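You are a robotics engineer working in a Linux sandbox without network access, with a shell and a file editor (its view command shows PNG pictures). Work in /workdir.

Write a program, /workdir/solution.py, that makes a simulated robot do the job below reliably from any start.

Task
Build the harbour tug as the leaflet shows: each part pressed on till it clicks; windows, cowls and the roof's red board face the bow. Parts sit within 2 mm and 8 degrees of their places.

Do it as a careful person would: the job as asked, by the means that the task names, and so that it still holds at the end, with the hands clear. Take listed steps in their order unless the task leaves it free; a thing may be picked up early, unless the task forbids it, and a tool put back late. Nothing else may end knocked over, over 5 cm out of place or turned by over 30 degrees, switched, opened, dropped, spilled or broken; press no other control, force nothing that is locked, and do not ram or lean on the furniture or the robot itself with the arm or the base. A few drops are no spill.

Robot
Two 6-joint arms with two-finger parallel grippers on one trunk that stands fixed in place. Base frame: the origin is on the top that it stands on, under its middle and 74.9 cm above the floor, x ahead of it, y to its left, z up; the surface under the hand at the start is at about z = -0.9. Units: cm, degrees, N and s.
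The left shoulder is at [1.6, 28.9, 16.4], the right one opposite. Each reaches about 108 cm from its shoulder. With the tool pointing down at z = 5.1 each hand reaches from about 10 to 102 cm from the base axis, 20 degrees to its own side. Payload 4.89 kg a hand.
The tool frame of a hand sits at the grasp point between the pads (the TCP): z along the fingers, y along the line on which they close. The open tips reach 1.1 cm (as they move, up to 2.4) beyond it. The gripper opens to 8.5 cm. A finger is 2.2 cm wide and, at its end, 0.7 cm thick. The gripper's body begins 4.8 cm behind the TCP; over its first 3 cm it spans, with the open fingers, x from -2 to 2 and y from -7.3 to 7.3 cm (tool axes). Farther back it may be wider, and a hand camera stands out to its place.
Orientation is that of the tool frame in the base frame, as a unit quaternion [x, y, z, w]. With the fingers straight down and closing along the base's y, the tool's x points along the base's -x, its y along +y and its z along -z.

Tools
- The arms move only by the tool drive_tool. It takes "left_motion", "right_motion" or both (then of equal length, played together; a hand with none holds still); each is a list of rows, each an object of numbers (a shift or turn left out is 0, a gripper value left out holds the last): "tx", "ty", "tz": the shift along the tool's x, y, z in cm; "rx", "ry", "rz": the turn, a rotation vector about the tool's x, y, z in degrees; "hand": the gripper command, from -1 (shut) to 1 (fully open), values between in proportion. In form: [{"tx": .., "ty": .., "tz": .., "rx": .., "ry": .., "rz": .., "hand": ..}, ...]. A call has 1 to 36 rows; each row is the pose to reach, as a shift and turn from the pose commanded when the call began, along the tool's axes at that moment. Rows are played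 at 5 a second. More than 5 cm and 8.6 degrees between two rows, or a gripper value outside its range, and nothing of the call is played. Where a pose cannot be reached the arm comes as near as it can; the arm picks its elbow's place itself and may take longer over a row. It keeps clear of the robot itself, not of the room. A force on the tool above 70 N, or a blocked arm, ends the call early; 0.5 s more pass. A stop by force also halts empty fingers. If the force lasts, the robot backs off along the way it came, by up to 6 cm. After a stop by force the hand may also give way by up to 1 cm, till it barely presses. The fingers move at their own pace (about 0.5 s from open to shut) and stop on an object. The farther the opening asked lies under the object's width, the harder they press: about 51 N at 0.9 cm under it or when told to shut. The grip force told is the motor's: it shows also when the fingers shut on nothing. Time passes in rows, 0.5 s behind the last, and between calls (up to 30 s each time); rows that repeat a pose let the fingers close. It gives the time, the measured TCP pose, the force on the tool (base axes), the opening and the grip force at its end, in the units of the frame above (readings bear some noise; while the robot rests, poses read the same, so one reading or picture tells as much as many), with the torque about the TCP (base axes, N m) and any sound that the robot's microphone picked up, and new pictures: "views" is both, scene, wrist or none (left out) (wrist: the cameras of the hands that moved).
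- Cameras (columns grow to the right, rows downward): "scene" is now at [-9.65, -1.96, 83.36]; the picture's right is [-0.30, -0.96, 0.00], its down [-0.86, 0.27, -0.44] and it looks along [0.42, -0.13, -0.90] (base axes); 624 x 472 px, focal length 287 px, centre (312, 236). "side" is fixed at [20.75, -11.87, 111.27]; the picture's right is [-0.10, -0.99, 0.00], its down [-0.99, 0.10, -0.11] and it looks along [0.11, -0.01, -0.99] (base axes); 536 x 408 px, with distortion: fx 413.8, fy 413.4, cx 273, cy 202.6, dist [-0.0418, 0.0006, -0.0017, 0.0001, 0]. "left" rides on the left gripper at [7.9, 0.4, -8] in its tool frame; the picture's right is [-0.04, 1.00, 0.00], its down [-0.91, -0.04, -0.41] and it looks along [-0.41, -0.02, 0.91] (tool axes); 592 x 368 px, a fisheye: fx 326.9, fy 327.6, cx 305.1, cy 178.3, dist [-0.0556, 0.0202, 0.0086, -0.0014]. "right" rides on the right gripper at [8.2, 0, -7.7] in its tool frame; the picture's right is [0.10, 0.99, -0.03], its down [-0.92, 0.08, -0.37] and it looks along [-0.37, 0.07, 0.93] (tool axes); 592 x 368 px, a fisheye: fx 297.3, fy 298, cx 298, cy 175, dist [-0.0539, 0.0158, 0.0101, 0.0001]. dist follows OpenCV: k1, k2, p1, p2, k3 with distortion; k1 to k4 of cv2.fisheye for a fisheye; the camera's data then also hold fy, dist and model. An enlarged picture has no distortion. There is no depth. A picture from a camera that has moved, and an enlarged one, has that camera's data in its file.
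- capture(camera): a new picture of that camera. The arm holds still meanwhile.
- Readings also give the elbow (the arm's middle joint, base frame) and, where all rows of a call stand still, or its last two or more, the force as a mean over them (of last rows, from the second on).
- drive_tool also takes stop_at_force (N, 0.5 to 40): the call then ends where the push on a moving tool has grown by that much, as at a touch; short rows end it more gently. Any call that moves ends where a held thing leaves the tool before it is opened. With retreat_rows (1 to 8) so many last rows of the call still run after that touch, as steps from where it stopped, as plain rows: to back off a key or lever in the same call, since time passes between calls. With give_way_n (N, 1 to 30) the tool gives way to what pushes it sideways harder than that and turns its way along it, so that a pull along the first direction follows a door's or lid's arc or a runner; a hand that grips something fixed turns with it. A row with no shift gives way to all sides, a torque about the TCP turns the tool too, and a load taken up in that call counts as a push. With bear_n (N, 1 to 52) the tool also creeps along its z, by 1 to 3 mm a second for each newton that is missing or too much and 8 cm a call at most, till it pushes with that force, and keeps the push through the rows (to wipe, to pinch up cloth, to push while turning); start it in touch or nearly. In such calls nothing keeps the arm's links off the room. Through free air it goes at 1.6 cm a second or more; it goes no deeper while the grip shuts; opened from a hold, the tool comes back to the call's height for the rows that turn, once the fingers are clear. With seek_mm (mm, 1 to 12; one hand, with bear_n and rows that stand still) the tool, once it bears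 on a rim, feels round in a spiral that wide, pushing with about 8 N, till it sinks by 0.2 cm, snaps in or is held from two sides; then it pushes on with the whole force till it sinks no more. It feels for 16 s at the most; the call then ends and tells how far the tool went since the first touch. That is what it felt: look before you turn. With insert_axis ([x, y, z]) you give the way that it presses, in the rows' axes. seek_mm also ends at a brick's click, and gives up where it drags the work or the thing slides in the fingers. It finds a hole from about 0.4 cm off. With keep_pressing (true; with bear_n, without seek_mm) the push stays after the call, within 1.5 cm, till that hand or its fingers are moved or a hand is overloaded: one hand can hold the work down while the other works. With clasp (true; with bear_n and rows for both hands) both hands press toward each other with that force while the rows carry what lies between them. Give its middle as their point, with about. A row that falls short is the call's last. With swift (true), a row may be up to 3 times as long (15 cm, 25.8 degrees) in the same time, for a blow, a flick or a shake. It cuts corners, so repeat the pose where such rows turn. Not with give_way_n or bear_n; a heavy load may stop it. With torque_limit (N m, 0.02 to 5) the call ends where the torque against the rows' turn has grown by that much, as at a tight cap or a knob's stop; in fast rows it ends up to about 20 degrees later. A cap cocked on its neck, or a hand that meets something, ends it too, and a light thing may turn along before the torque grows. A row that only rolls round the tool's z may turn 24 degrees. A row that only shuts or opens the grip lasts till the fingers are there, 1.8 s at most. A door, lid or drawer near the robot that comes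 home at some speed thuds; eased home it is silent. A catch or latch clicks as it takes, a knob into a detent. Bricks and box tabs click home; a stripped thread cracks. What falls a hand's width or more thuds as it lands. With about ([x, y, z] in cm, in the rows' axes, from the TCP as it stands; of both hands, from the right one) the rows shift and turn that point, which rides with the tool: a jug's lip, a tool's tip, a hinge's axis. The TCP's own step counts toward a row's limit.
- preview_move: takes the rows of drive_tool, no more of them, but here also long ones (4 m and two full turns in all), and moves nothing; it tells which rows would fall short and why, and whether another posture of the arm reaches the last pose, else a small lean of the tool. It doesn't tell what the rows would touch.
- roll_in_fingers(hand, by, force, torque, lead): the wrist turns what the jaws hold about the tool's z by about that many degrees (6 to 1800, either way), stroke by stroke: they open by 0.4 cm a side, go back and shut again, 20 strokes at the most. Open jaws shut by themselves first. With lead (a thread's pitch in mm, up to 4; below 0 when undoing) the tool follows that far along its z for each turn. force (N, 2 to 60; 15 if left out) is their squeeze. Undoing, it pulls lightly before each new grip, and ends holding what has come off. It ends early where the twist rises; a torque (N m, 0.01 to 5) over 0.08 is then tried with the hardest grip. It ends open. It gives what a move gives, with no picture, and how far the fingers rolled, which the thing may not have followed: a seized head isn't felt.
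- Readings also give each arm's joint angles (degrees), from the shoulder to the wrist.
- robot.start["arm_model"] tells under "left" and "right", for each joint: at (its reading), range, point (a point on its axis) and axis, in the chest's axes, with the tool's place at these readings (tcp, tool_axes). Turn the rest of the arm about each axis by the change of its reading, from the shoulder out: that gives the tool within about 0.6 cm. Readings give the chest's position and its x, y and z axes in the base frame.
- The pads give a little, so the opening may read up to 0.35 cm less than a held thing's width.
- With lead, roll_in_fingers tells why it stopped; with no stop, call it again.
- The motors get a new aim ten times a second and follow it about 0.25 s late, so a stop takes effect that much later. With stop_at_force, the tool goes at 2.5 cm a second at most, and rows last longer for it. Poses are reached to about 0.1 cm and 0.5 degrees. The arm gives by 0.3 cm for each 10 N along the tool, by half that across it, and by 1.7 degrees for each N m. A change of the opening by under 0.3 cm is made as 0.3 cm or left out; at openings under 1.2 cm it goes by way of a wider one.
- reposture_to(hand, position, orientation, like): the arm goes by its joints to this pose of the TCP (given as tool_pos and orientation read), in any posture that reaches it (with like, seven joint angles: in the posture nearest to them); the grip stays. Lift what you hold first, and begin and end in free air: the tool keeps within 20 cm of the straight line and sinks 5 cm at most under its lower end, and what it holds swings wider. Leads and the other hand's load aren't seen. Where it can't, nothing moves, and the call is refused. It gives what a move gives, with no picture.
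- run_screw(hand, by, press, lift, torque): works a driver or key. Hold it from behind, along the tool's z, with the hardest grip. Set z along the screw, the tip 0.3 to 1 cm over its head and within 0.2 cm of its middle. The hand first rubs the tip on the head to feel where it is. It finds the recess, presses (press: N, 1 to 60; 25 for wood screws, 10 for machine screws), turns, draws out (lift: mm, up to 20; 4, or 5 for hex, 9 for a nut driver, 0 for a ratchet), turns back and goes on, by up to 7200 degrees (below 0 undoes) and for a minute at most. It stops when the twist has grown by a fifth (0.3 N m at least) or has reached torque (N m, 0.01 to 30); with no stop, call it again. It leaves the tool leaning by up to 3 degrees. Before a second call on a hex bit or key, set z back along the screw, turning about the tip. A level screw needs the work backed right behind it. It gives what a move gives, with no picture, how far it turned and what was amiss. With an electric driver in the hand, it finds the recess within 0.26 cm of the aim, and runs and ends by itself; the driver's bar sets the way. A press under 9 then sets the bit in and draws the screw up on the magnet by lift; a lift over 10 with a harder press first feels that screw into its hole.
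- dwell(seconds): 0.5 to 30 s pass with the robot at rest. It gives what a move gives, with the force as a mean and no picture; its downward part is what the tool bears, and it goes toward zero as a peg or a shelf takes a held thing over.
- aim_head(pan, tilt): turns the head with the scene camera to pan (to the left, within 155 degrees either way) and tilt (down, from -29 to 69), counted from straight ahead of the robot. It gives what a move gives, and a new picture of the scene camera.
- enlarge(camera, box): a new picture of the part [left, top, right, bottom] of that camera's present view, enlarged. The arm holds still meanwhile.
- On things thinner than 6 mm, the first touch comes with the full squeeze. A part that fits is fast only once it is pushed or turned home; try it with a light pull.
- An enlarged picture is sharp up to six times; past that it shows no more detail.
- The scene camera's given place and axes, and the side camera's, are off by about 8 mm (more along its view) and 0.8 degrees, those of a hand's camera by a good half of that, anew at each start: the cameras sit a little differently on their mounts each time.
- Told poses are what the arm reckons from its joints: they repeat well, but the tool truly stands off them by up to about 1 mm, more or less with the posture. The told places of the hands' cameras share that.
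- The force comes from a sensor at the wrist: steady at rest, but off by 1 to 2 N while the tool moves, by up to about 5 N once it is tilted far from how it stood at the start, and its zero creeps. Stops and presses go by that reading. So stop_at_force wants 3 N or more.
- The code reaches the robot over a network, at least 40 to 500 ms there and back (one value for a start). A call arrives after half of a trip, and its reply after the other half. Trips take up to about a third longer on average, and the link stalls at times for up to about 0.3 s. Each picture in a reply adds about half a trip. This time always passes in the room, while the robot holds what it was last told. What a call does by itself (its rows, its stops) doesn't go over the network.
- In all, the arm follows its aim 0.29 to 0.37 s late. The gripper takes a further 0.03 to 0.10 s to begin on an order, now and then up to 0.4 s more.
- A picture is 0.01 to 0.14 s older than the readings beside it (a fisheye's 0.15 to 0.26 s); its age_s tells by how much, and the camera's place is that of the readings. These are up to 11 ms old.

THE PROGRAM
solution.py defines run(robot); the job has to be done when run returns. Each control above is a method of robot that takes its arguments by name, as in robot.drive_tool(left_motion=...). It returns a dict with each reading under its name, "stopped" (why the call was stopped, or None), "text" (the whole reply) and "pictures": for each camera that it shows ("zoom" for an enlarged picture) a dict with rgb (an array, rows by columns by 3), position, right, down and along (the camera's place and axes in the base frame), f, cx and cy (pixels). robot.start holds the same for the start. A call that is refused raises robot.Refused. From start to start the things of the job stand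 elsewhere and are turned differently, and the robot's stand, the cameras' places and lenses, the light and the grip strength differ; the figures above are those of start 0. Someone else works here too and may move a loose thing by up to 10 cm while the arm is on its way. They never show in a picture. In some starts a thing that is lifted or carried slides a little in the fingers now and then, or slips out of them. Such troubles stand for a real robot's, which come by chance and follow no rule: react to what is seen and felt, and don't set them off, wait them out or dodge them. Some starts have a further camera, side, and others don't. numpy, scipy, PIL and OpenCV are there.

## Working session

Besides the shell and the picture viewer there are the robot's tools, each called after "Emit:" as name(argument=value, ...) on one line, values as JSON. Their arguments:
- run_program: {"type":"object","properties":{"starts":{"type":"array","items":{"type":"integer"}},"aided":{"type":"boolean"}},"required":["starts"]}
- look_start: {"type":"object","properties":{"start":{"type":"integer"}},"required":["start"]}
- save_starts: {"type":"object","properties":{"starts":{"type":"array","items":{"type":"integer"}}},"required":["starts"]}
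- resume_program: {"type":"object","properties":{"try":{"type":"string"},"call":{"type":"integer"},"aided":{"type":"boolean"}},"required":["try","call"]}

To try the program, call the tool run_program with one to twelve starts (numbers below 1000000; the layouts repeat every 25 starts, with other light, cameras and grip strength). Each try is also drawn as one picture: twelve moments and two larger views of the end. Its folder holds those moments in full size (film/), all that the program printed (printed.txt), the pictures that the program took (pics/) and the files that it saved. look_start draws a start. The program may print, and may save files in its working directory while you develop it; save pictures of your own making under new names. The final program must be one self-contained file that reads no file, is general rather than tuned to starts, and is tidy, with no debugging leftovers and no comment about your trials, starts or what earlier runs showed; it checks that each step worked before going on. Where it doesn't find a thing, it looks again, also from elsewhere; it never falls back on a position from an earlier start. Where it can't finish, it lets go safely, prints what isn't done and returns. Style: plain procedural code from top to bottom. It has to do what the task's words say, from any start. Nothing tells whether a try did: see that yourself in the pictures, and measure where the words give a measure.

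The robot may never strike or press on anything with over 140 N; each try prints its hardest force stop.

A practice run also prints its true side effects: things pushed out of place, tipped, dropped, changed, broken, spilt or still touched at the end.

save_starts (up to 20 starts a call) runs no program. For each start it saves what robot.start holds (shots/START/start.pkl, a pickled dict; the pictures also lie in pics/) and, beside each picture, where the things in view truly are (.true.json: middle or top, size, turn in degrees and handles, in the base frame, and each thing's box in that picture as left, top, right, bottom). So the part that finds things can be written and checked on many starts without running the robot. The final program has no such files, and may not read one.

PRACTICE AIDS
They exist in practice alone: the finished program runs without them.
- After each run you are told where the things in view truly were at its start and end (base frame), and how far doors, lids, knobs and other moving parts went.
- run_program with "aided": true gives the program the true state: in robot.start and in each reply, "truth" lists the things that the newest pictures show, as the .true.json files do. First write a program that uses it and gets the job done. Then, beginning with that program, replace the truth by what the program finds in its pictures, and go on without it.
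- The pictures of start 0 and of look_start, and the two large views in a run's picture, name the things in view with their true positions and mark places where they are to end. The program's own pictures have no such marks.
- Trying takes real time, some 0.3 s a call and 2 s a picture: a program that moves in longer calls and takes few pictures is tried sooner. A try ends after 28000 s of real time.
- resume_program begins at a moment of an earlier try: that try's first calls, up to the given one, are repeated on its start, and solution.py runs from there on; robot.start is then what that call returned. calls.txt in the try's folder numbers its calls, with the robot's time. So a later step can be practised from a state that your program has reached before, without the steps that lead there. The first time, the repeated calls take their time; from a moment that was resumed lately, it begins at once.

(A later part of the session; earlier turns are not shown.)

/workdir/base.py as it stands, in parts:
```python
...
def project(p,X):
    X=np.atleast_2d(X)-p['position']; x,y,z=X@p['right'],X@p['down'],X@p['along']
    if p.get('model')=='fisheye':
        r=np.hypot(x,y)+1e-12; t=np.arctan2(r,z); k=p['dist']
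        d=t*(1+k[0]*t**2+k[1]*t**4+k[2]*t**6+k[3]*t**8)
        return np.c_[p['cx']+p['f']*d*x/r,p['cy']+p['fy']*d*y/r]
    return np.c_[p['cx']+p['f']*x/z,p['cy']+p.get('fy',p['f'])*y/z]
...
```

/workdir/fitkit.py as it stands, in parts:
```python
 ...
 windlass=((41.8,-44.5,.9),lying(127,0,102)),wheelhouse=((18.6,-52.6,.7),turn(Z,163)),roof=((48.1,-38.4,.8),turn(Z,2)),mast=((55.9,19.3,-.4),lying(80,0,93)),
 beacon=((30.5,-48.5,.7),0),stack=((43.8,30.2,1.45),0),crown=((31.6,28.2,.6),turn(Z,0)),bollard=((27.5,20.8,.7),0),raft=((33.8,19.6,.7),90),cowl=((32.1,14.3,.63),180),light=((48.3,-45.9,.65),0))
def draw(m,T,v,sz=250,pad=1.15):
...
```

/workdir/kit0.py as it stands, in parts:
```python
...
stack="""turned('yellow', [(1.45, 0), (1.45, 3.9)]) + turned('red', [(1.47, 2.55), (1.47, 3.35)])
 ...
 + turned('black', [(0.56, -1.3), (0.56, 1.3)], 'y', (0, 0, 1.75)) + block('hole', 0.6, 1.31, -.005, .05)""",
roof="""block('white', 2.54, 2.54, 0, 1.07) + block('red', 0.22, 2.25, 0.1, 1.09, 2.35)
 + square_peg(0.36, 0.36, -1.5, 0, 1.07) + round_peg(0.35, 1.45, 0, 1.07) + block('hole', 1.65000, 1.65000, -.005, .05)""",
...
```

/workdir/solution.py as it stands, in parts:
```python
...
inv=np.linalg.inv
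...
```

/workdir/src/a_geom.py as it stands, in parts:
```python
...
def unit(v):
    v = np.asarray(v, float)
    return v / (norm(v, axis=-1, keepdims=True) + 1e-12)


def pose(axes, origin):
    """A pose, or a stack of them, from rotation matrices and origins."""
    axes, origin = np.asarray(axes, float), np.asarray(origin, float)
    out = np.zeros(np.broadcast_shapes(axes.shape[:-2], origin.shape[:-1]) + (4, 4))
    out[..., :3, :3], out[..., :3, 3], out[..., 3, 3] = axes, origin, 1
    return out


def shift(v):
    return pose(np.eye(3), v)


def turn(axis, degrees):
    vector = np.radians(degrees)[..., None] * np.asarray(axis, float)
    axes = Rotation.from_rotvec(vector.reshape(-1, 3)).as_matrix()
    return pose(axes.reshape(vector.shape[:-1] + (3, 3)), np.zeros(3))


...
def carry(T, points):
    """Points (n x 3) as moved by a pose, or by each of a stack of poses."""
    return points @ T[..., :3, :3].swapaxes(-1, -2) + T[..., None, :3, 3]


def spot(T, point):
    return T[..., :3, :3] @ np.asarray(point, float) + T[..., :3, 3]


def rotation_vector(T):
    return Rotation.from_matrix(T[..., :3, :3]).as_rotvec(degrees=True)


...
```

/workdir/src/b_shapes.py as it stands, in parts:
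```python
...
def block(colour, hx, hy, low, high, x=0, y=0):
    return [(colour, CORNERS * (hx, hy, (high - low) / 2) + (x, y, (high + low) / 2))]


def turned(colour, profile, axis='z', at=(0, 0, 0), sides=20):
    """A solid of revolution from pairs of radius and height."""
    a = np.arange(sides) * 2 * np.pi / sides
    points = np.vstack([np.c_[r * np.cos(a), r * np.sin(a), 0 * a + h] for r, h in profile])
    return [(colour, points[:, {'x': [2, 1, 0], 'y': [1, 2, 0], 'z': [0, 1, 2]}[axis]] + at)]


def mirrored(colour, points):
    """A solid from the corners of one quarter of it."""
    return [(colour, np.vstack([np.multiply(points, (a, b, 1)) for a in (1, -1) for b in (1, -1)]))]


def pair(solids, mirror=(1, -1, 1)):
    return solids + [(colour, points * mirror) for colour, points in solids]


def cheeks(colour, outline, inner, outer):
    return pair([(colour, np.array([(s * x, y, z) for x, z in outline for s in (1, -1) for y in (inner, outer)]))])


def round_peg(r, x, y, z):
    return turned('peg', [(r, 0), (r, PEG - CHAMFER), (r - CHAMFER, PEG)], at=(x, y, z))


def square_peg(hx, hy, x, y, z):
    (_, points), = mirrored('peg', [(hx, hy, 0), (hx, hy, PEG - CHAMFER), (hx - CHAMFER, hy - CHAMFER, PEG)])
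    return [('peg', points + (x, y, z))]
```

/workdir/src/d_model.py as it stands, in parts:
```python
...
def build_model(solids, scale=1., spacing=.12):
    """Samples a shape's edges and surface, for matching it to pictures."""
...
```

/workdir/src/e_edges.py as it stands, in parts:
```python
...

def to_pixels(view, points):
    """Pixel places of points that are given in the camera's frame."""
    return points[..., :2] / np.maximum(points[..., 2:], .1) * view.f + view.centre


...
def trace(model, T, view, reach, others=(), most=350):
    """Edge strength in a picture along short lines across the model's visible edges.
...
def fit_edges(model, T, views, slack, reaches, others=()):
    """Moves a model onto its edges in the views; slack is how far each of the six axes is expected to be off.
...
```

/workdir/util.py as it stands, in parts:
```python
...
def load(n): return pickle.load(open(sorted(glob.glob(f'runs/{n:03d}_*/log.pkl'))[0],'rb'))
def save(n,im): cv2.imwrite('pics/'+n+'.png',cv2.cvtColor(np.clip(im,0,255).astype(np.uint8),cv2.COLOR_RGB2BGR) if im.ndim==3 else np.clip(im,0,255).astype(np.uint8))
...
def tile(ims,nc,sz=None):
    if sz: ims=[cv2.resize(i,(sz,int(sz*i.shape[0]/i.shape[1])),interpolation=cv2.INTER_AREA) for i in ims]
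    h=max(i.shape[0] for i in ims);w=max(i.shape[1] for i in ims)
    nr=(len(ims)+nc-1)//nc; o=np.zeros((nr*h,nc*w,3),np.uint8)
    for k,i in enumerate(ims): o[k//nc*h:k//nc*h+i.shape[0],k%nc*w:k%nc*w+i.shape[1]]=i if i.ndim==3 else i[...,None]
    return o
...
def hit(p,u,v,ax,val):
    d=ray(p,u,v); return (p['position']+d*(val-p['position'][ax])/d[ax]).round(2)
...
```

View /workdir/pics/a.png

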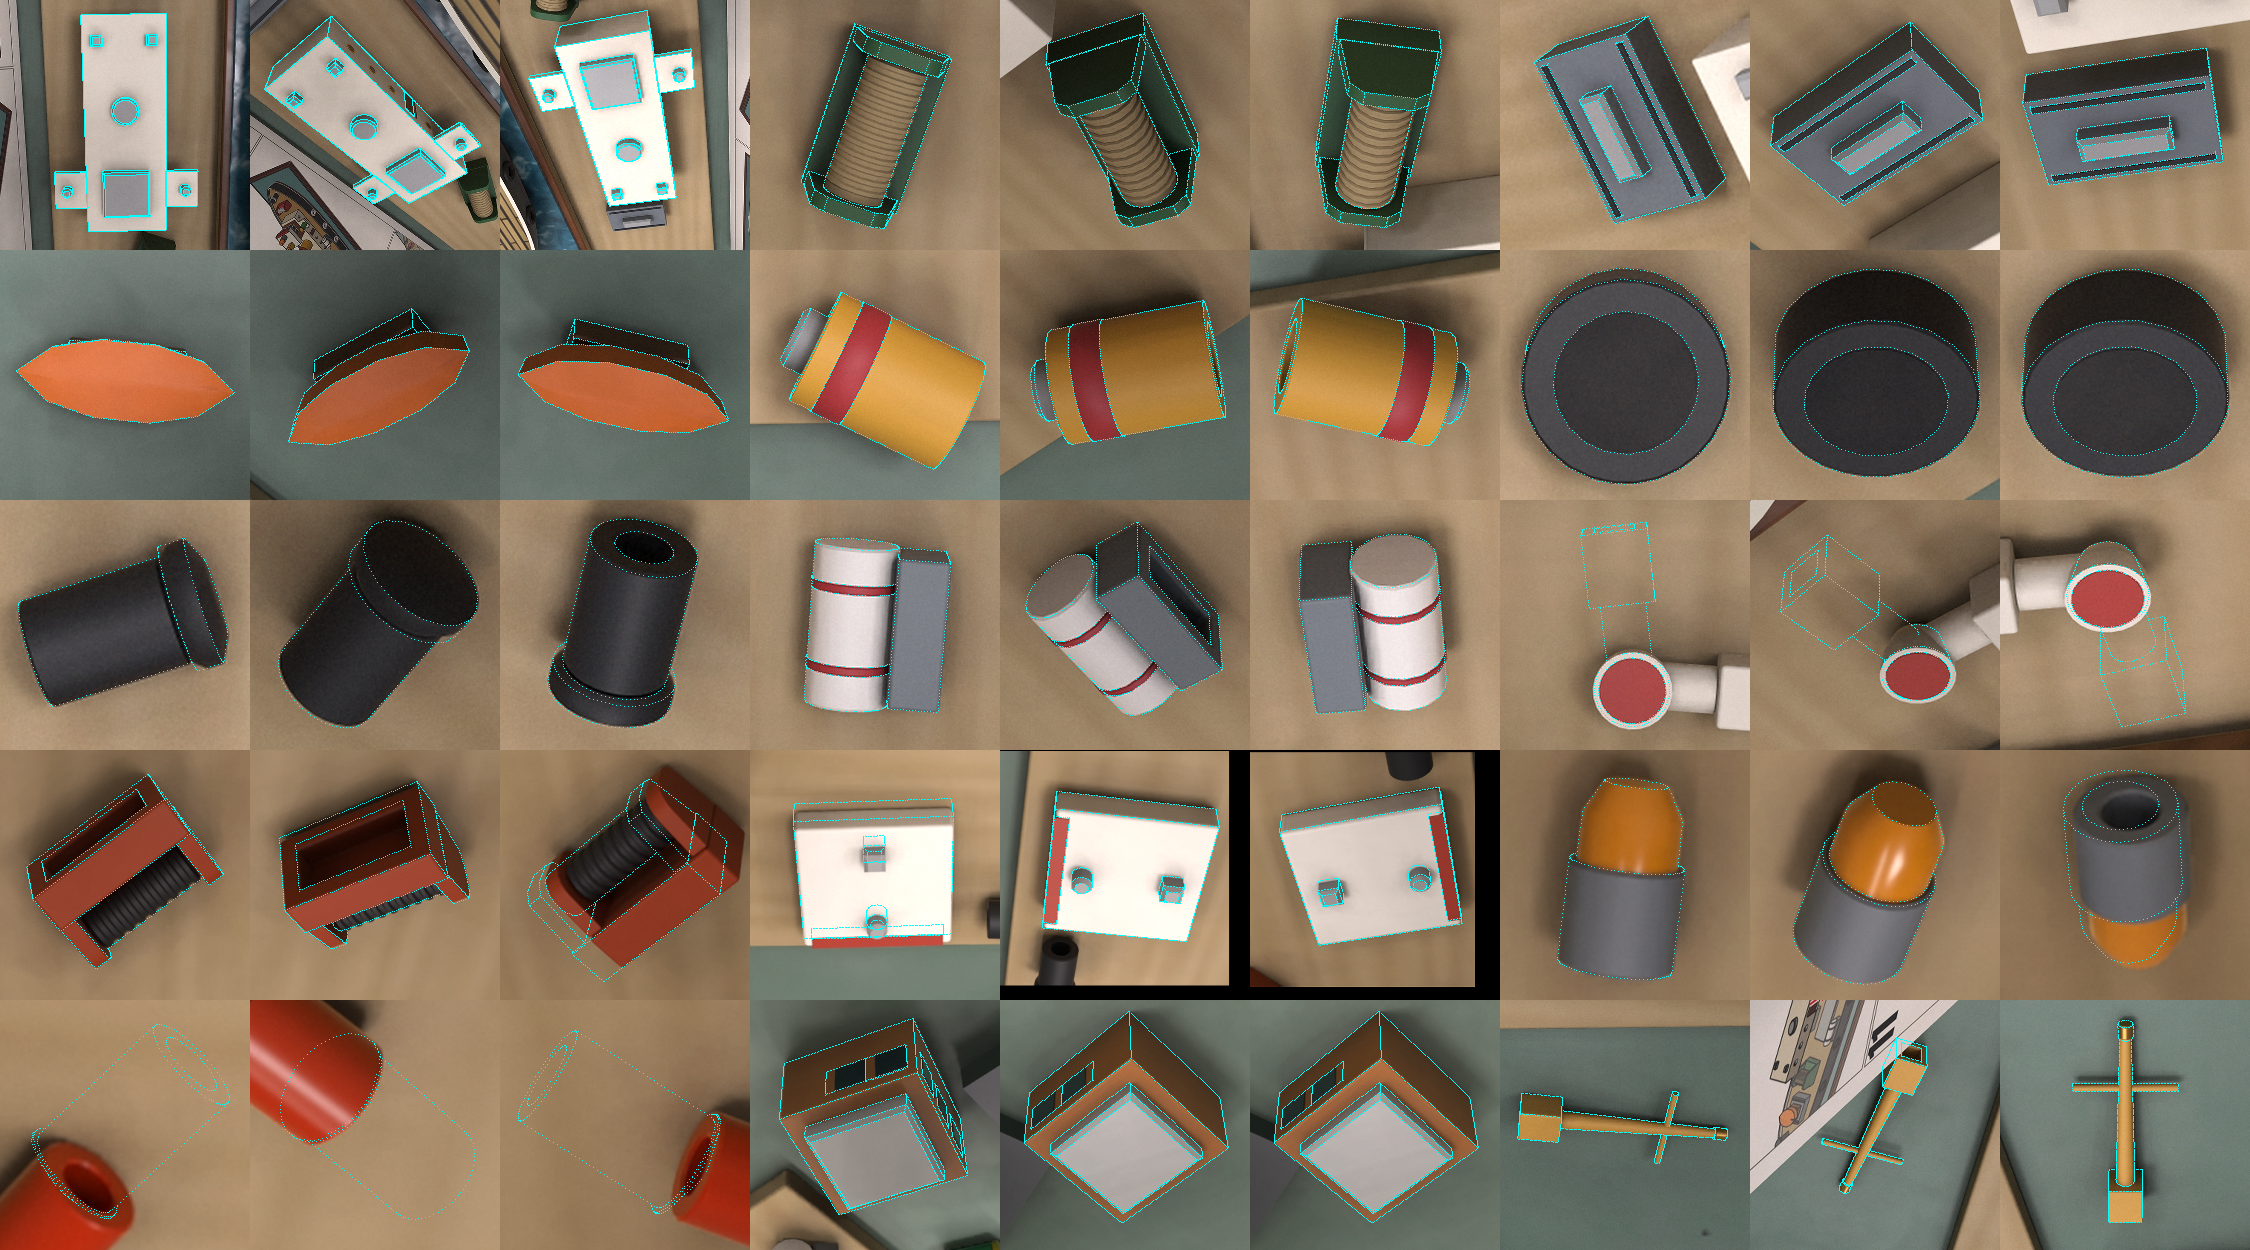

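```bash
cd /workdir && export OMP_NUM_THREADS=1 && python3 -c "
from util import *
L=pickle.load(open('d7.pkl','rb'))
D=pose(Rot.from_rotvec([0.326,0.035,0.268],degrees=True).as_matrix(),[-0.439,-0.142,1.364])
for p in L:
    if p['cam']=='right' and p['tag'][0]!='hull':
        C=p['C0']@D; p.update(position=C[:3,3],right=C[:3,0],down=C[:3,1],along=C[:3,2])
pickle.dump(L,open('d7.pkl','wb'))
p=[p for p in L if p['tag'][0]=='light'][0]; r=p['rgb'].astype(int); v,u=np.nonzero((r[...,0]>2.5*r[...,1])&(r[...,0]>80)); print(hit(p,np.median(u),np.median(v),2,.6))
" && sed -i 's/cowl=((32.1,14.3,.63)/cowl=((30.9,14.9,.63)/; s/light=((48.3,-45.9,.65)/light=((48.0,-47.6,.65)/' fitkit.py && sed -i "s/block('white', 2.54, 2.54, 0, 1.07) + block('red', 0.22, 2.25, 0.1, 1.09, 2.35)/block('white', 2.54, 2.54, 0, 1.07) + block('red', 0.22, 2.25, 0.03, 1.09, 2.35)/" kit0.py && python3 fitkit.py cowl light windlass roof beacon wheelhouse
```

```text
[ 49.67 -47.16   0.6 ]
cowl 0.82 0.91 [30.9  14.92  0.59] tilt 90.2 0.57 0.11
   block('white', 0.61, 0.61, 0, 1.34) + turned('white', [(0.47, 1.34), (0.47, 2.59)]) + turned('white', [(0.25, -0.58), (0.58, -0.31), (0.63, 0.20), (0.72, 0.53)], 'x', (0, 0, 3.03)) + turned('red', [(0.65, .6), (0.65, 0.63)], 'x', (0, 0, 3.03)) + block('hole', 0.42, 0.42, -.005, .05)
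light 0.1 0.1 [ 47.58 -47.77   0.55] tilt 87.3 0.57 0.11
   turned('red', [(0.60, 0), (0.60, 1.82)]) + turned('brass', [(0.69, 1.82), (0.69, 1.96), (0.15, 2.26)]) + turned('hole', [(0.37, -.005), (0.37, .05)])
windlass 0.57 0.88 [ 41.77 -44.5    0.86] tilt 102.1 0.57 0.11
   block('red', 0.97, 1.70, 0, 0.92) + cheeks('red', [(0.91, 0.92), (0.66, 2.23), (0.33, 2.37)], 1.32, 1.70) + turned('black', [(0.54, -1.32), (0.54, 1.32)], 'y', (0, 0, 1.71)) + block('hole', 0.57, 1.30, -.005, .05)
roof 0.64 0.92 [ 48.14 -38.39   0.75] tilt 0.8 0.57 0.11
   block('white', 2.54, 2.54, 0, 0.98) + block('red', 0.24, 2.25, -0.10, 1.00, 2.31) + square_peg(0.34, 0.34, -1.49, 0, 0.98) + round_peg(0.34, 1.44, 0, 0.98) + block('hole', 1.65000, 1.65000, -.005, .05)
beacon 0.55 0.85 [ 30.44 -48.51   0.66] tilt 89.3 0.57 0.11
   turned('slate', [(0.71, 0), (0.71, 1.26)]) + turned('amber', [(0.61, 1.26), (0.60, 1.87), (0.38, 2.24)]) + turned('hole', [(0.43, -.005), (0.43, .05)])
wheelhouse 0.67 0.84 [ 18.56 -52.68   0.78] tilt 0.2 0.57 0.11
   block('teak', 2.13, 2.13, 0, 2.69) + square_peg(1.57, 1.57, 0, 0, 2.69) + pair(block('glass', 0.49, .02, 1.21, 2.27, 1.37, 2.13) + block('glass', 0.49, .02, 1.21, 2.27, --0.09, 2.13)) + pair(block('glass', .02, 0.50, 1.21, 2.27, 2.13, 1.21)) + block('glass', .02, 0.50, 1.21, 2.27, 2.13) + block('hole', 1.65000, 1.65000, -.005, .05)
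```

View /workdir/pics/a.png

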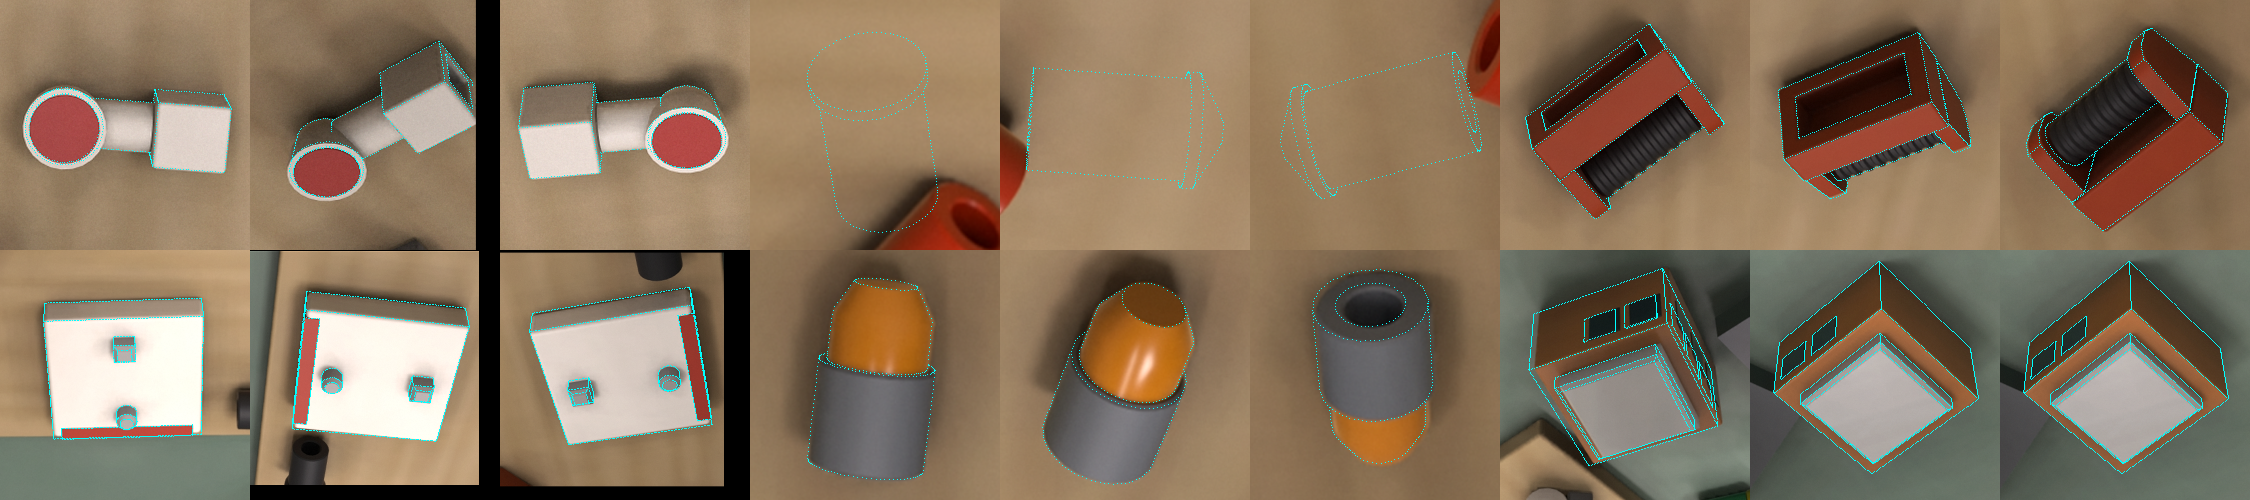

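```bash
cd /workdir && export OMP_NUM_THREADS=1 && sed -i 's/light=((48.0,-47.6,.65)/light=((49.8,-47.3,.65)/' fitkit.py && python3 fitkit.py light && cp pics/a.png pics/b.png && cat > /tmp/rim.py <<'E'
import sys; sys.path.insert(0,'/workdir')
from fitkit import *
import fitkit
T=shift((31.24,-10.02,4.08))@turn(Z,-89.6)
P=[p for p in L if p['tag'][0] in('stern','mid','bow','hull') and p['cam']=='left']
def white(X):
    Xw=carry(T,X.reshape(-1,3)); acc=[]
    for p in P:
        uv=(U.project(p,Xw)-.5).astype(np.float32).reshape(X.shape[0],-1,2)
        g=cv2.remap(p['rgb'].min(2).astype(np.float32),uv[...,0],uv[...,1],1,borderValue=np.nan); acc.append(g)
    return np.nanpercentile(acc,25,axis=0)
zs=np.arange(.3,1.6,.02)
for x in (-18,-17.5,-17,-16,-15,-13.5,-12,-8,-4,0,4,7,10,12,14,16,17.5):
    o=[]
    for s in (1,-1):
        ys=np.arange(0,6.5,.02); G=np.stack(np.broadcast_arrays(x,ys[None]*s,zs[:,None]),-1).astype(float)
        w=cv2.GaussianBlur(white(G),(0,0),4); w[:,:int({-18:.5,17.5:.3,16:1,-17.5:1,-17:1}.get(x,5 if -5<x<0 else 2.6)/.02)]=0; i,j=np.unravel_index(w.argmax(),w.shape); o+=[ys[j].round(2),zs[i].round(2)]
    print(x,*o)
for xs in (np.arange(-19,-17,.02),np.arange(17,19.5,.02)):
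    G=np.stack(np.broadcast_arrays(xs[None],0,zs[:,None]),-1).astype(float);w=cv2.GaussianBlur(white(G),(0,0),4);i,j=np.unravel_index(w.argmax(),w.shape);print(xs[j].round(2),zs[i].round(2))
A=U.load(7); U.save('a',U.tile([A[i]['rgb'] for i in (165,171)]+[cv2.resize(cv2.imread('pics/b.png')[:250,:750,::-1],(592,197))],3))
E
python3 /tmp/rim.py 2>/dev/null
```

```text
light 0.62 0.89 [ 49.99 -47.34   0.64] tilt 89.1 0.57 0.11
   turned('red', [(0.66, 0), (0.66, 1.83)]) + turned('brass', [(0.69, 1.83), (0.69, 1.98), (0.19, 2.33)]) + turned('hole', [(0.38, -.005), (0.38, .05)])
-18 1.64 0.56 1.7 0.54
-17.5 2.54 0.64 2.64 0.6
-17 3.28 0.64 3.36 0.58
-16 4.16 0.62 4.2 0.62
-15 4.68 0.6 4.7 0.62
-13.5 5.1 0.6 5.12 0.62
-12 5.32 0.6 5.36 0.62
-8 5.56 0.6 5.58 0.62
-4 5.64 0.6 5.66 0.62
0 5.66 0.6 5.68 0.62
4 5.56 0.6 5.58 0.62
7 5.34 0.6 5.34 0.62
10 4.84 0.6 4.82 0.62
12 4.28 0.6 4.28 0.62
14 3.5 0.6 3.5 0.6
16 2.44 0.6 2.44 0.6
17.5 1.32 0.6 1.3 0.62
-18.26 0.6
18.36 0.62
```

View /workdir/pics/a.png

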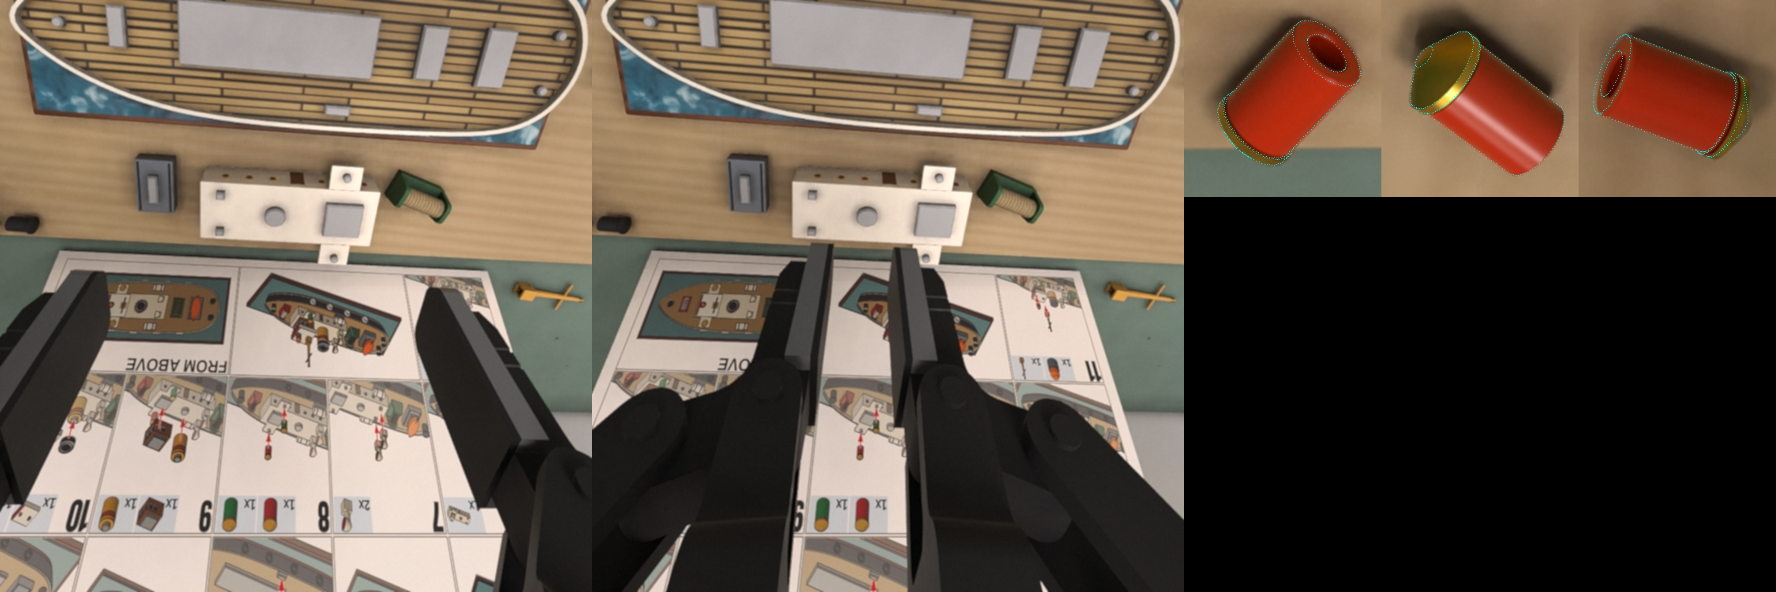

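```bash
cd /workdir && cat > src/c_kit.py <<'E'
def round_socket(r):
    return turned('hole', [(r, -.005), (r, .05)])


def square_socket(hx, hy):
    return block('hole', hx, hy, -.005, .05)


def side_light(colour):
    return turned(colour, [(.66, 0), (.66, 1.83)]) + turned('brass', [(.69, 1.83), (.69, 1.98), (.19, 2.33)])


PEG, CHAMFER = .59, .125
DECK_HEIGHT, BOARD_HEIGHT = 4.1, .9
HULL_PEGS = (pair(round_peg(.34, -16.33, 1.86, 0)) + round_peg(.34, 15.81, 0, 0)
             + square_peg(.98, 1.96, -12.41, 0, 0) + square_peg(.88, 1.76, -8, 0, 0)
             + pair(square_peg(.88, .35, -2.33, 4.41, 0)) + square_peg(6.37, 2.06, 2.08, 0, 0)
             + square_peg(.54, 1.28, 12.27, 0, 0))
PLINTH = block('brown', 20.3, 7.62, -DECK_HEIGHT, -2.93, .09) + block('water', 19.76, 7.05, -2.93, -2.58, .09)
RAIL = np.array([(-18.28, 0), (-18, 1.67), (-17, 3.32), (-16, 4.18), (-15, 4.69), (-13.5, 5.11), (-12, 5.34),
                 (-8, 5.57), (0, 5.67), (4, 5.57), (7, 5.34), (10, 4.83), (12, 4.28), (14, 3.5), (16, 2.44),
                 (17.5, 1.31), (18.25, .55), (18.38, 0)])
RAIL_HEIGHT, RAIL_WIDTH = .61, .34

# Per kind of part: its solids, the marks that are painted on them, and in how many ways it fits its
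# peg (0 for a round part).
KIT = {
    'bollard': (turned('black', [(.66, 0), (.66, 1.77)]) + turned('black', [(.78, 1.77), (.78, 2.1), (.48, 2.25)]),
                round_socket(.38), 0),
    'life raft': (block('slate', 1.26, .73, 0, .86) + turned('white', [(.71, -1.36), (.71, 1.36)], 'x', (0, 0, 1.55)),
                  pair(turned('red', [(.73, .61), (.73, .77)], 'x', (0, 0, 1.55)), (-1, 1, 1))
                  + square_socket(.93, .42), 2),
    'windlass': (block('red', .98, 1.7, 0, .92) + cheeks('red', [(.92, .92), (.66, 2.2), (.35, 2.42)], 1.32, 1.7)
                 + turned('black', [(.54, -1.32), (.54, 1.32)], 'y', (0, 0, 1.71)),
                 square_socket(.59, 1.32), 2),
    'hatch': (block('slate', 1.55, 2.53, 0, 1.27) + square_peg(.39, 1.27, 0, 0, 1.27),
              pair(block('black', .11, 2.37, 1, 1.31, 1.27), (-1, 1, 1)) + square_socket(1.04, 2.02), 2),
    'winch': (block('green', 1.36, 2.24, 0, .95) + cheeks('green', [(1.28, .95), (1, 2.73), (.63, 3.02)], 1.86, 2.24)
              + turned('rope', [(.8, -1.86), (.8, 1.86)], 'y', (0, 0, 1.98)),
              square_socket(.94, 1.82), 2),
    'lifeboat': (block('brown', .65, 1.66, 0, .84)
                 + mirrored('orange', [(0, 2.95, 2.07), (.74, 2.05, 2.07), (1.07, .77, 2.07), (0, .7, 2.24),
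                                       (0, 2, 2.2), (0, 2.81, 1.35), (.65, 1.96, 1.23), (.95, .65, 1.2), (0, 1.7, .8)]),
                 square_socket(.44, 1.33), 2),
    'deckhouse': (block('white', 7.34, 2.73, 0, 2.69) + pair(block('white', 1.26, 1.1, 2.34, 2.69, 4.31, 3.79))
                  + square_peg(1.57, 1.57, 4.51, 0, 2.69) + round_peg(.88, -1.18, 0, 2.69)
                  + pair(square_peg(.35, .35, -5.69, 1.76, 2.69)) + pair(round_peg(.34, 4.31, 4.02, 2.69)),
                  pair(block('brown', .5, .02, .02, 2.17, .34, 2.73)) + square_socket(6.43, 2.12), 1),
    'cowl': (block('white', .62, .62, 0, 1.35) + turned('white', [(.47, 1.35), (.47, 2.7)])
             + turned('white', [(.25, -.6), (.56, -.31), (.63, .2), (.72, .58)], 'x', (0, 0, 3.04)),
             turned('red', [(.63, .55), (.63, .63)], 'x', (0, 0, 3.04)) + square_socket(.41, .41), 1),
    'red light': (side_light('red'), round_socket(.39), 0),
    'green light': (side_light('lime'), round_socket(.39), 0),
    'wheelhouse': (block('teak', 2.14, 2.14, 0, 2.69) + square_peg(1.57, 1.57, 0, 0, 2.69),
                   pair(block('glass', .5, .02, 1.21, 2.27, 1.37, 2.14) + block('glass', .5, .02, 1.21, 2.27, 0, 2.14)
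                        + block('glass', .02, .5, 1.21, 2.27, 2.14, 1.24))
                   + block('glass', .02, .5, 1.21, 2.27, 2.14) + square_socket(1.63, 1.63), 1),
    'smokestack': (turned('yellow', [(1.46, 0), (1.46, 3.91)]) + round_peg(.78, 0, 0, 3.91),
                   turned('red', [(1.48, 2.55), (1.48, 3.32)]) + round_socket(.95), 0),
    'roof': (block('white', 2.54, 2.54, 0, 1.06) + square_peg(.34, .34, -1.47, 0, 1.06) + round_peg(.34, 1.47, 0, 1.06),
             block('red', .24, 2.25, .03, 1.08, 2.32) + square_socket(1.63, 1.63), 1),
    'crown': (turned('black', [(1.57, 0), (1.57, 1.24)]), turned('black', [(1.09, 1), (1.09, 1.27)]) + round_socket(.85), 0),
    'beacon': (turned('slate', [(.7, 0), (.7, 1.27)]) + turned('amber', [(.61, 1.27), (.6, 1.87), (.38, 2.25)]),
               round_socket(.41), 0),
    'mast': (block('yellow', .62, .62, 0, 1.53) + turned('yellow', [(.35, 1.53), (.18, 7.61)], sides=12)
             + turned('brass', [(.24, 7.61), (.24, 8.05), (.17, 8.13)], sides=12)
             + turned('yellow', [(.12, -1.76), (.12, 1.76)], 'y', (0, 0, 5.66), 12),
             square_socket(.41, .41), 2),
}

# The leaflet's steps: each part, what it stands on, and its place there.
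LEAFLET = [
    [('bollard', 'hull', (-16.33, 1.86, 0)), ('bollard', 'hull', (-16.33, -1.86, 0)), ('bollard', 'hull', (15.81, 0, 0))],
    [('life raft', 'hull', (-2.33, 4.41, 0)), ('life raft', 'hull', (-2.33, -4.41, 0))],
    [('windlass', 'hull', (12.27, 0, 0)), ('hatch', 'hull', (-12.41, 0, 0))],
    [('winch', 'hull', (-8, 0, 0)), ('lifeboat', 'hatch', (0, 0, 1.27))],
    [('deckhouse', 'hull', (2.08, 0, 0))],
    [('cowl', 'deckhouse', (-5.69, 1.76, 2.69)), ('cowl', 'deckhouse', (-5.69, -1.76, 2.69))],
    [('red light', 'deckhouse', (4.31, 4.02, 2.69)), ('green light', 'deckhouse', (4.31, -4.02, 2.69))],
    [('wheelhouse', 'deckhouse', (4.51, 0, 2.69)), ('smokestack', 'deckhouse', (-1.18, 0, 2.69))],
    [('roof', 'wheelhouse', (0, 0, 2.69)), ('crown', 'smokestack', (0, 0, 3.91))],
    [('beacon', 'roof', (1.47, 0, 1.06)), ('mast', 'roof', (-1.47, 0, 1.06))],
]


# ---------------------------------------------------------------- models

E
sed -i 's/^def to_pixels/HALF = 12\n\n\ndef to_pixels/' src/e_edges.py
cat > src/f_arm.py <<'E'
# ---------------------------------------------------------------- the arms and what is in their way
# A box is a pose whose three axes are stretched to its half sizes.

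SIDE = {'left': 1, 'right': -1}
OTHER = {'left': 'right', 'right': 'left'}
DOWN = pose(np.diag([-1., 1, -1]), np.zeros(3))
BASE_X, BASE_Y, SHOULDER_Z = 6., 42., 16.4
UPPER_ARM, FOREARM, WRIST_ASIDE, WRIST_AHEAD, HAND = 42.5, 39.2, 13.4, 10., 24.2
JOINT_RANGE = np.array([(-120, 120), (-85, 105), (14, 160), (-60, 265), (12, 166), (-171, 171)])
FULL_OPENING, PAD_HALF, PAD_LENGTH = 8.53, 1.1, 3.75


def chain(link, start, end, count, radius):
    return [(link, *point, radius) for point in np.linspace(start, end, count)]


# Balls that cover the left arm: link, middle in the link's frame, radius.
BALLS = np.array(chain(0, (0, 0, -14), (0, 0, -14), 1, 7.6) + chain(0, (0, 0, -8), (0, 0, 2), 3, 6.4)
                 + chain(0, (0, -6, 0), (0, -15.5, 0), 3, 6.6) + chain(1, (0, -13.8, 6), (0, -13.8, 37), 7, 5.3)
                 + chain(2, (0, -15.5, 0), (0, -.7, 0), 4, 6.6) + chain(2, (0, -.7, 6), (0, -.7, 34), 7, 4.4)
                 + chain(3, (0, 1.5, 0), (0, -9, 0), 4, 4.5) + chain(3, (-2.5, -13.4, 0), (6, -13.4, 0), 3, 4.5)
                 + chain(4, (0, 0, -26.5), (0, 0, -13), 5, 4.3))
BASE_BALLS, LOWER_BALLS, WRIST_BALLS = slice(0, 4), slice(0, 18), slice(29, None)


def link_frames(hand, q):
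    """Frames of turret, upper arm, forearm, wrist and tool for joint angles (... x 6)."""
    m, q = SIDE[hand], np.moveaxis(np.asarray(q, float), -1, 0)
    turret = shift((BASE_X, m * BASE_Y, SHOULDER_Z)) @ turn(Z, -m * q[0])
    upper = turret @ turn(Y, q[1])
    fore = upper @ shift(UPPER_ARM * Z) @ turn(Y, q[2])
    wrist = fore @ shift(FOREARM * Z) @ turn(Y, -q[3])
    tool = (wrist @ shift((WRIST_AHEAD, -m * WRIST_ASIDE, 0)) @ turn(X, m * (q[4] - 90)) @ turn(Z, m * q[5])
            @ DOWN @ shift(HAND * Z))
    return np.stack([turret, upper, fore, wrist, tool], -3)


def tool_at(hand, q):
    return link_frames(hand, q)[..., 4, :, :]


def joints_for(hand, T):
    """Joint angles, elbow up, for tool poses; NaN where a pose is out of reach."""
    m = SIDE[hand]
    x, y, z = np.moveaxis(spot(T, -HAND * Z) - (BASE_X, m * BASE_Y, SHOULDER_Z), -1, 0)
    out = np.sqrt(np.maximum(x * x + y * y - WRIST_ASIDE ** 2, 0))
    heading = np.degrees(np.arctan2(y, x) + np.arctan2(m * WRIST_ASIDE, out))
    R = turn(Z, -heading) @ T @ DOWN
    pitch, roll = np.arctan2(R[..., 0, 2], R[..., 2, 2]), np.arctan2(R[..., 1, 0], R[..., 1, 1])
    lean = -np.arcsin(np.clip(R[..., 1, 2], -1, 1))
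    u, v = out - WRIST_AHEAD * np.cos(pitch), z + WRIST_AHEAD * np.sin(pitch)
    elbow = np.arccos(np.clip((u * u + v * v - UPPER_ARM ** 2 - FOREARM ** 2) / (2 * UPPER_ARM * FOREARM), -1, 1))
    shoulder = np.arctan2(u, v) - np.arctan2(FOREARM * np.sin(elbow), UPPER_ARM + FOREARM * np.cos(elbow))
    q = np.stack([-m * heading, *np.degrees([shoulder, elbow, shoulder + elbow - pitch, np.pi / 2 + m * lean, m * roll])], -1)
    fine = ((q >= JOINT_RANGE[:, 0]) & (q <= JOINT_RANGE[:, 1])).all(-1) & (out > 12)
    return np.where(fine[..., None], q, np.nan)


def ball_middles(hand, frames):
    links = frames[..., BALLS[:, 0].astype(int), :3, :]
    return np.einsum('...bij,bj->...bi', links, np.c_[BALLS[:, 1:4] * (1, SIDE[hand], 1), np.ones(len(BALLS))])


def box(low, high):
    low, high = np.asarray(low, float), np.asarray(high, float)
    return pose(np.eye(3) * np.abs(high - low)[..., None] / 2, (low + high) / 2)


def bar(start, end, side, half_side, half_other):
    """A box between two points."""
    along = np.subtract(end, start) / 2
    return pose(np.c_[along, side * half_side, unit(np.cross(along, side)) * half_other], start + along)


def grown(boxes, margin):
    out = boxes.copy()
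    out[..., :3, :3] *= 1 + margin / norm(boxes[..., :3, :3], axis=-2, keepdims=True)
    return out


def tip_reach(opening):
    """How far the finger tips lie beyond the grasp point."""
    return np.sqrt(5.75 ** 2 - (opening / 2 - .57) ** 2) - 3.3


def finger_boxes(narrow, wide):
    """The room that the fingers take up between two openings."""
    a, b, near, far = narrow / 2, wide / 2, tip_reach(wide), tip_reach(narrow)
    finger = np.array([box((-PAD_HALF, a, near - PAD_LENGTH), (PAD_HALF, b + .78, far)),
                       box((-.8, a + .7, near - PAD_LENGTH), (.8, b + 1.35, far - .6)),
                       bar((0, b + .9, near - 1.25), (0, b + 2.7, near - 4.6), X, 1.1, .55),
                       box((-1.5, a + .05, near - 6), (1.5, b + 2.9, far - 3.6)),
                       bar((0, b + 2.2, near - 5), (0, 6.2, -8), X, 2, 1.1)])
    return np.concatenate([finger, turn(Z, 180) @ finger])


PALM = np.array([box((-2.2, -4, -10), (2.2, 4, -4.6)), box((-2.2, -7.5, -9.7), (2.2, 7.5, -6.5)),
                 box((-6, -3.2, -12.5), (3.9, 3.2, -7.4)), box((3.5, -2.1, -12.5), (10.4, 2.3, -7))])


def hand_boxes(narrow, wide):
    return np.concatenate([finger_boxes(narrow, wide), PALM])


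def point_gaps(points, boxes):
    """Distances from points (... x 3) to each of the boxes."""
    half = norm(boxes[:, :3, :3], axis=1)
    axes = boxes[:, :3, :3] / half[:, None]
    local = points @ axes.transpose(1, 0, 2).reshape(3, -1) - np.einsum('bi,bij->bj', boxes[:, :3, 3], axes).ravel()
    return norm(np.maximum(np.abs(local.reshape(points.shape[:-1] + half.shape)) - half, 0), axis=-1)


def near_boxes(points, radius, boxes):
    low, high = points.min(0) - radius, points.max(0) + radius
    span = np.abs(boxes[:, :3, :3]).sum(2)
    return boxes[((boxes[:, :3, 3] + span > low) & (boxes[:, :3, 3] - span < high)).all(1)]


def box_gaps(T, boxes, fixed, far):
    """For each of the poses T, the gap (up to far) between boxes that ride on it and fixed boxes."""
    gaps = np.full(len(T), float(far))
    for own in boxes:
        live = np.flatnonzero(gaps > -1)
        if not len(live):
            break
        moved, radius = T[live] @ own, norm(own[:3, :3]) + far
        near = near_boxes(moved[:, :3, 3], radius, fixed)
        i, j = np.nonzero(point_gaps(moved[:, :3, 3], near) < radius)
        a, b = moved[i, :3, :3].swapaxes(1, 2), near[j, :3, :3].swapaxes(1, 2)
        axes = unit(np.concatenate([a, b, np.cross(a[:, :, None], b[:, None]).reshape(-1, 9, 3)], 1))
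        spans = np.abs(axes @ np.concatenate([a, b, (moved[i] - near[j])[:, None, :3, 3]], 1).swapaxes(1, 2))
        apart = np.where(norm(axes, axis=2) > .5, spans[..., 6] - spans[..., :6].sum(2), -np.inf)
        np.minimum.at(gaps, live[i], apart.max(1))
    return gaps


def arm_gaps(hand, q, load, fixed, other_balls, far=3.):
    """Gaps of the arm to fixed boxes, to itself and to the other arm; load is the boxes that ride on the tool."""
    frames = link_frames(hand, q)
    middles, radii = ball_middles(hand, frames), BALLS[:, 4]
    gaps = np.full(len(q), far)
    for b in range(7, len(BALLS)):
        near = near_boxes(middles[:, b], radii[b] + far + 1, fixed)
        gaps = np.minimum(gaps, point_gaps(middles[:, b], near).min(1, initial=99) - radii[b] - 1)
        gaps = np.minimum(gaps, (norm(middles[:, b, None] - other_balls[:, :3], axis=2) - other_balls[:, 3]).min(1)
                          - radii[b] - 3)
    apart = norm(middles[:, WRIST_BALLS, None] - middles[:, None, LOWER_BALLS], axis=3) - radii[LOWER_BALLS]
    gaps = np.minimum(gaps, (apart.min(2) - radii[WRIST_BALLS]).min(1) - 1.5)
    balls = np.concatenate([middles[:, :25], np.broadcast_to(other_balls[:, :3], (len(q), len(other_balls), 3))], 1)
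    local = (balls - frames[:, 4, None, :3, 3]) @ frames[:, 4, :3, :3]
    reach = np.r_[radii[:25] + .7, other_balls[:, 3] + .7]
    i, j = np.nonzero(norm(local + 4 * Z, axis=2) < reach + 16 + far)
    np.minimum.at(gaps, i, point_gaps(local[i, j], load).min(1) - reach[j])
    return gaps


E
cat > ex.py <<'E'
import pickle
LOG=[]
rig=Record()
def tool(h): return pose(Rotation.from_quat(rig.reading[h+'_orientation']).as_matrix(),rig.reading[h+'_tool_pos'])
def joints(h): return np.delete(np.array(rig.reading[h+'_joint angles']),2)
def play(h,path,opening=None,**kw):
    T0=tool(h)
    for k in range(0,len(path),36):
        part=inv(T0)@np.array(path[k:k+36])
        rows=[dict(zip(('tx','ty','tz','rx','ry','rz'),map(float,r))) for r in np.c_[part[:,:3,3],rotation_vector(part)]]
        if opening is not None: rows[0]['hand']=float(np.clip(opening/8.53*2-1,-1,1))
        rig.reading=rig.robot.drive_tool(**{h+'_motion':rows},**kw); T0=T0@part[-1]
    return rig.reading
def line(h,T,step=2,**kw):
    A=tool(h); rv=rotation_vector(inv(A)@T); n=int(max(norm(T[:3,3]-A[:3,3])/step,norm(rv)/8))+1
    return play(h,[shift((T[:3,3]-A[:3,3])*i/n)@A@turn(unit(rv),norm(rv)*i/n) for i in range(1,n+1)],**kw)
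def jm(h,T,**kw):
    a,b=joints(h),joints_for(h,T); assert np.isfinite(b).all()
    P=tool_at(h,np.linspace(a,b,200)); D=inv(P[:-1])@P[1:]; c=np.maximum(norm(D[:,:3,3],axis=1)/4.5,norm(rotation_vector(D),axis=1)/7.5).cumsum()
    n=int(c[-1])+1; return play(h,list(P[np.minimum(np.searchsorted(c,np.arange(1,n+1)*c[-1]/n)+1,199)]),**kw)
def say(tag,h):
    r=rig.reading
    extra=[l for l in r['text'].split('\n') if not l.startswith(('left_','right_','chest','head','time_s','left joints','right joints'))]
    print(tag,r['time_s'],r[h+'_tool_pos'],'F',r[h+'_force'],'w',r[h+'_width'],r[h+'_gripper_force'],extra,file=OUT,flush=True)
FIX={'left':pose(Rotation.from_rotvec([-0.111,0.09,0.249],degrees=True).as_matrix(),[-0.124,-0.071,-0.599])}
def shot(h,b=(200,170,400,368)):
    p=rig.robot.enlarge(camera=h,box=list(b))['pictures']['zoom']
    v=Record(rgb=p['rgb'],f=p['f'],centre=np.array([p['cx'],p['cy']])-.5,pose=pose(np.c_[p['right'],p['down'],p['along']],p['position'])@FIX[h],blurs={})
    return v
def inhand(h,m,G):
    rig.reading=rig.robot.dwell(seconds=.5)
    v=shot(h); T,s=fit_edges(m,tool(h)@G,[v],np.array([.2,.2,.2,.1,.1,.1]),(.4,.15))
    LOG.append((v.rgb,trace(m,T,v,.1).at)); G2=inv(tool(h))@T; print('inhand',round(s,2),(spot(G2,m.middle)-spot(G,m.middle)).round(2),rotation_vector(G2@inv(G)).round(1),file=OUT); return G2
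def grasp(at,closing,approach,depth,w):
    z=unit(approach);y=unit(closing); return pose(np.c_[np.cross(y,z),y,z],np.array(at)-z*(tip_reach(w)-depth))
def run(robot):
    global OUT
    OUT=open('out.txt','w')
    rig.robot=robot; rig.reading=robot.start
    HULL=shift((31.24,-10.02,4.08))@turn(Z,-89.6); h='left'
    line(h,shift((40,8,26))@DOWN)
    # hatch
    m=build_model(KIT['hatch'][0]+KIT['hatch'][1]); P=shift((44.72,-21.5,-.02))@turn(Z,-90)
    g=grasp((0,0,.3),X,-Z,0,3.1)
    jm(h,shift((-3,0,12))@P@g,opening=4.2); line(h,shift(3*Z)@P@g); line(h,P@g,stop_at_force=5); say('down',h)
    play(h,[tool(h)],opening=0); say('shut',h); line(h,shift((-3,0,10))@P@g)
    G=inhand(h,m,inv(g)); S=HULL@shift((-12.41,0,0))
    jm(h,shift(5*Z)@S@inv(G))
    for off in (.4,.25,.15,0):
        line(h,shift((0,off,1.0))@S@inv(G)); say('above %s'%off,h)
        line(h,shift((0,off,-.3))@S@inv(G),step=.08,stop_at_force=4); say('touch',h); print('   part',(inv(S)@tool(h)@G)[:3,3].round(2),file=OUT)
    for f in (3,6,10,15,20,25,30,40):
        play(h,[tool(h)]*5,bear_n=f); say('bear %s'%f,h); print('   part',(inv(S)@tool(h)@G)[:3,3].round(2),[k for k in rig.reading if 'ound' in k],file=OUT)
    inhand(h,m,G)
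    line(h,shift(.5*Z)@tool(h),step=.1,stop_at_force=4); say('pull',h)
    play(h,[tool(h)],opening=4.2); say('open',h); line(h,shift(10*Z)@tool(h))
    # bollards
    m=build_model(KIT['bollard'][0]+KIT['bollard'][1])
    P=shift((27.48,20.84,.73))@turn(Z,-162)@turn(Y,87)@shift(-m.middle)
    g=grasp((0,0,1.85),Y,(1,0,-1),.45,1.5)@shift((0,0,0)); 
    if (P@g)[2,0]<0: g=g@turn(Z,180)
    g=g@turn(Z,180)
    jm(h,shift((35,15,22))@DOWN)
    jm(h,shift(12*Z)@P@g,opening=2.8); line(h,shift(3*Z)@P@g); P=tool(h)@inhand(h,m,inv(tool(h))@P)
    P=P@turn(Z,np.degrees(np.arctan2(-P[2,1],-P[2,0])))
    low=carry(P@g,np.array([[1.1,0,tip_reach(1.5)],[-1.1,0,tip_reach(1.5)]]))[:,2].min(); T=shift((0,0,.08-low))@P@g; g=inv(P)@T
    print('g',g.round(2),file=OUT)
    line(h,T,stop_at_force=5); say('down',h); play(h,[tool(h)],opening=0); say('shut',h); line(h,shift(12*Z)@tool(h))
    G=inhand(h,m,inv(g))
    Ss=HULL@shift((-16.33,1.86,0))@turn(Z,np.arange(0,360,10)); q=joints_for(h,Ss@inv(G)); S=Ss[np.nanargmin(abs(q[:,4]-90)+abs(q[:,2]-100)*.5)]
    jm(h,shift(8*Z)@S@inv(G)); line(h,shift(1.5*Z)@S@inv(G)); G=inhand(h,m,G)
    ax=[float(a) for a in -G[:3,2]]
    for off in (.3,.15,0):
        line(h,shift((0,off,1.0))@S@inv(G)); say('above %s'%off,h)
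        line(h,shift((0,off,-.3))@S@inv(G),step=.08,stop_at_force=4); say('touch',h); print('   part',(inv(S)@tool(h)@G)[:3,3].round(2),file=OUT)
    inhand(h,m,G)
    for f in (3,6,10,15,20,25):
        play(h,[tool(h)]*5,bear_n=f,insert_axis=ax); say('bear %s'%f,h); print('   part',(inv(S)@tool(h)@G)[:3,3].round(2),file=OUT)
    inhand(h,m,G)
    play(h,[tool(h)],opening=2.5); say('open',h); line(h,shift(3*Z)@tool(h)); inhand(h,m,inv(tool(h))@S)
    pickle.dump(LOG,open('log.pkl','wb'))
E
cat src/[a-f]_*.py ex.py > solution.py
```

```text
(no output)
```

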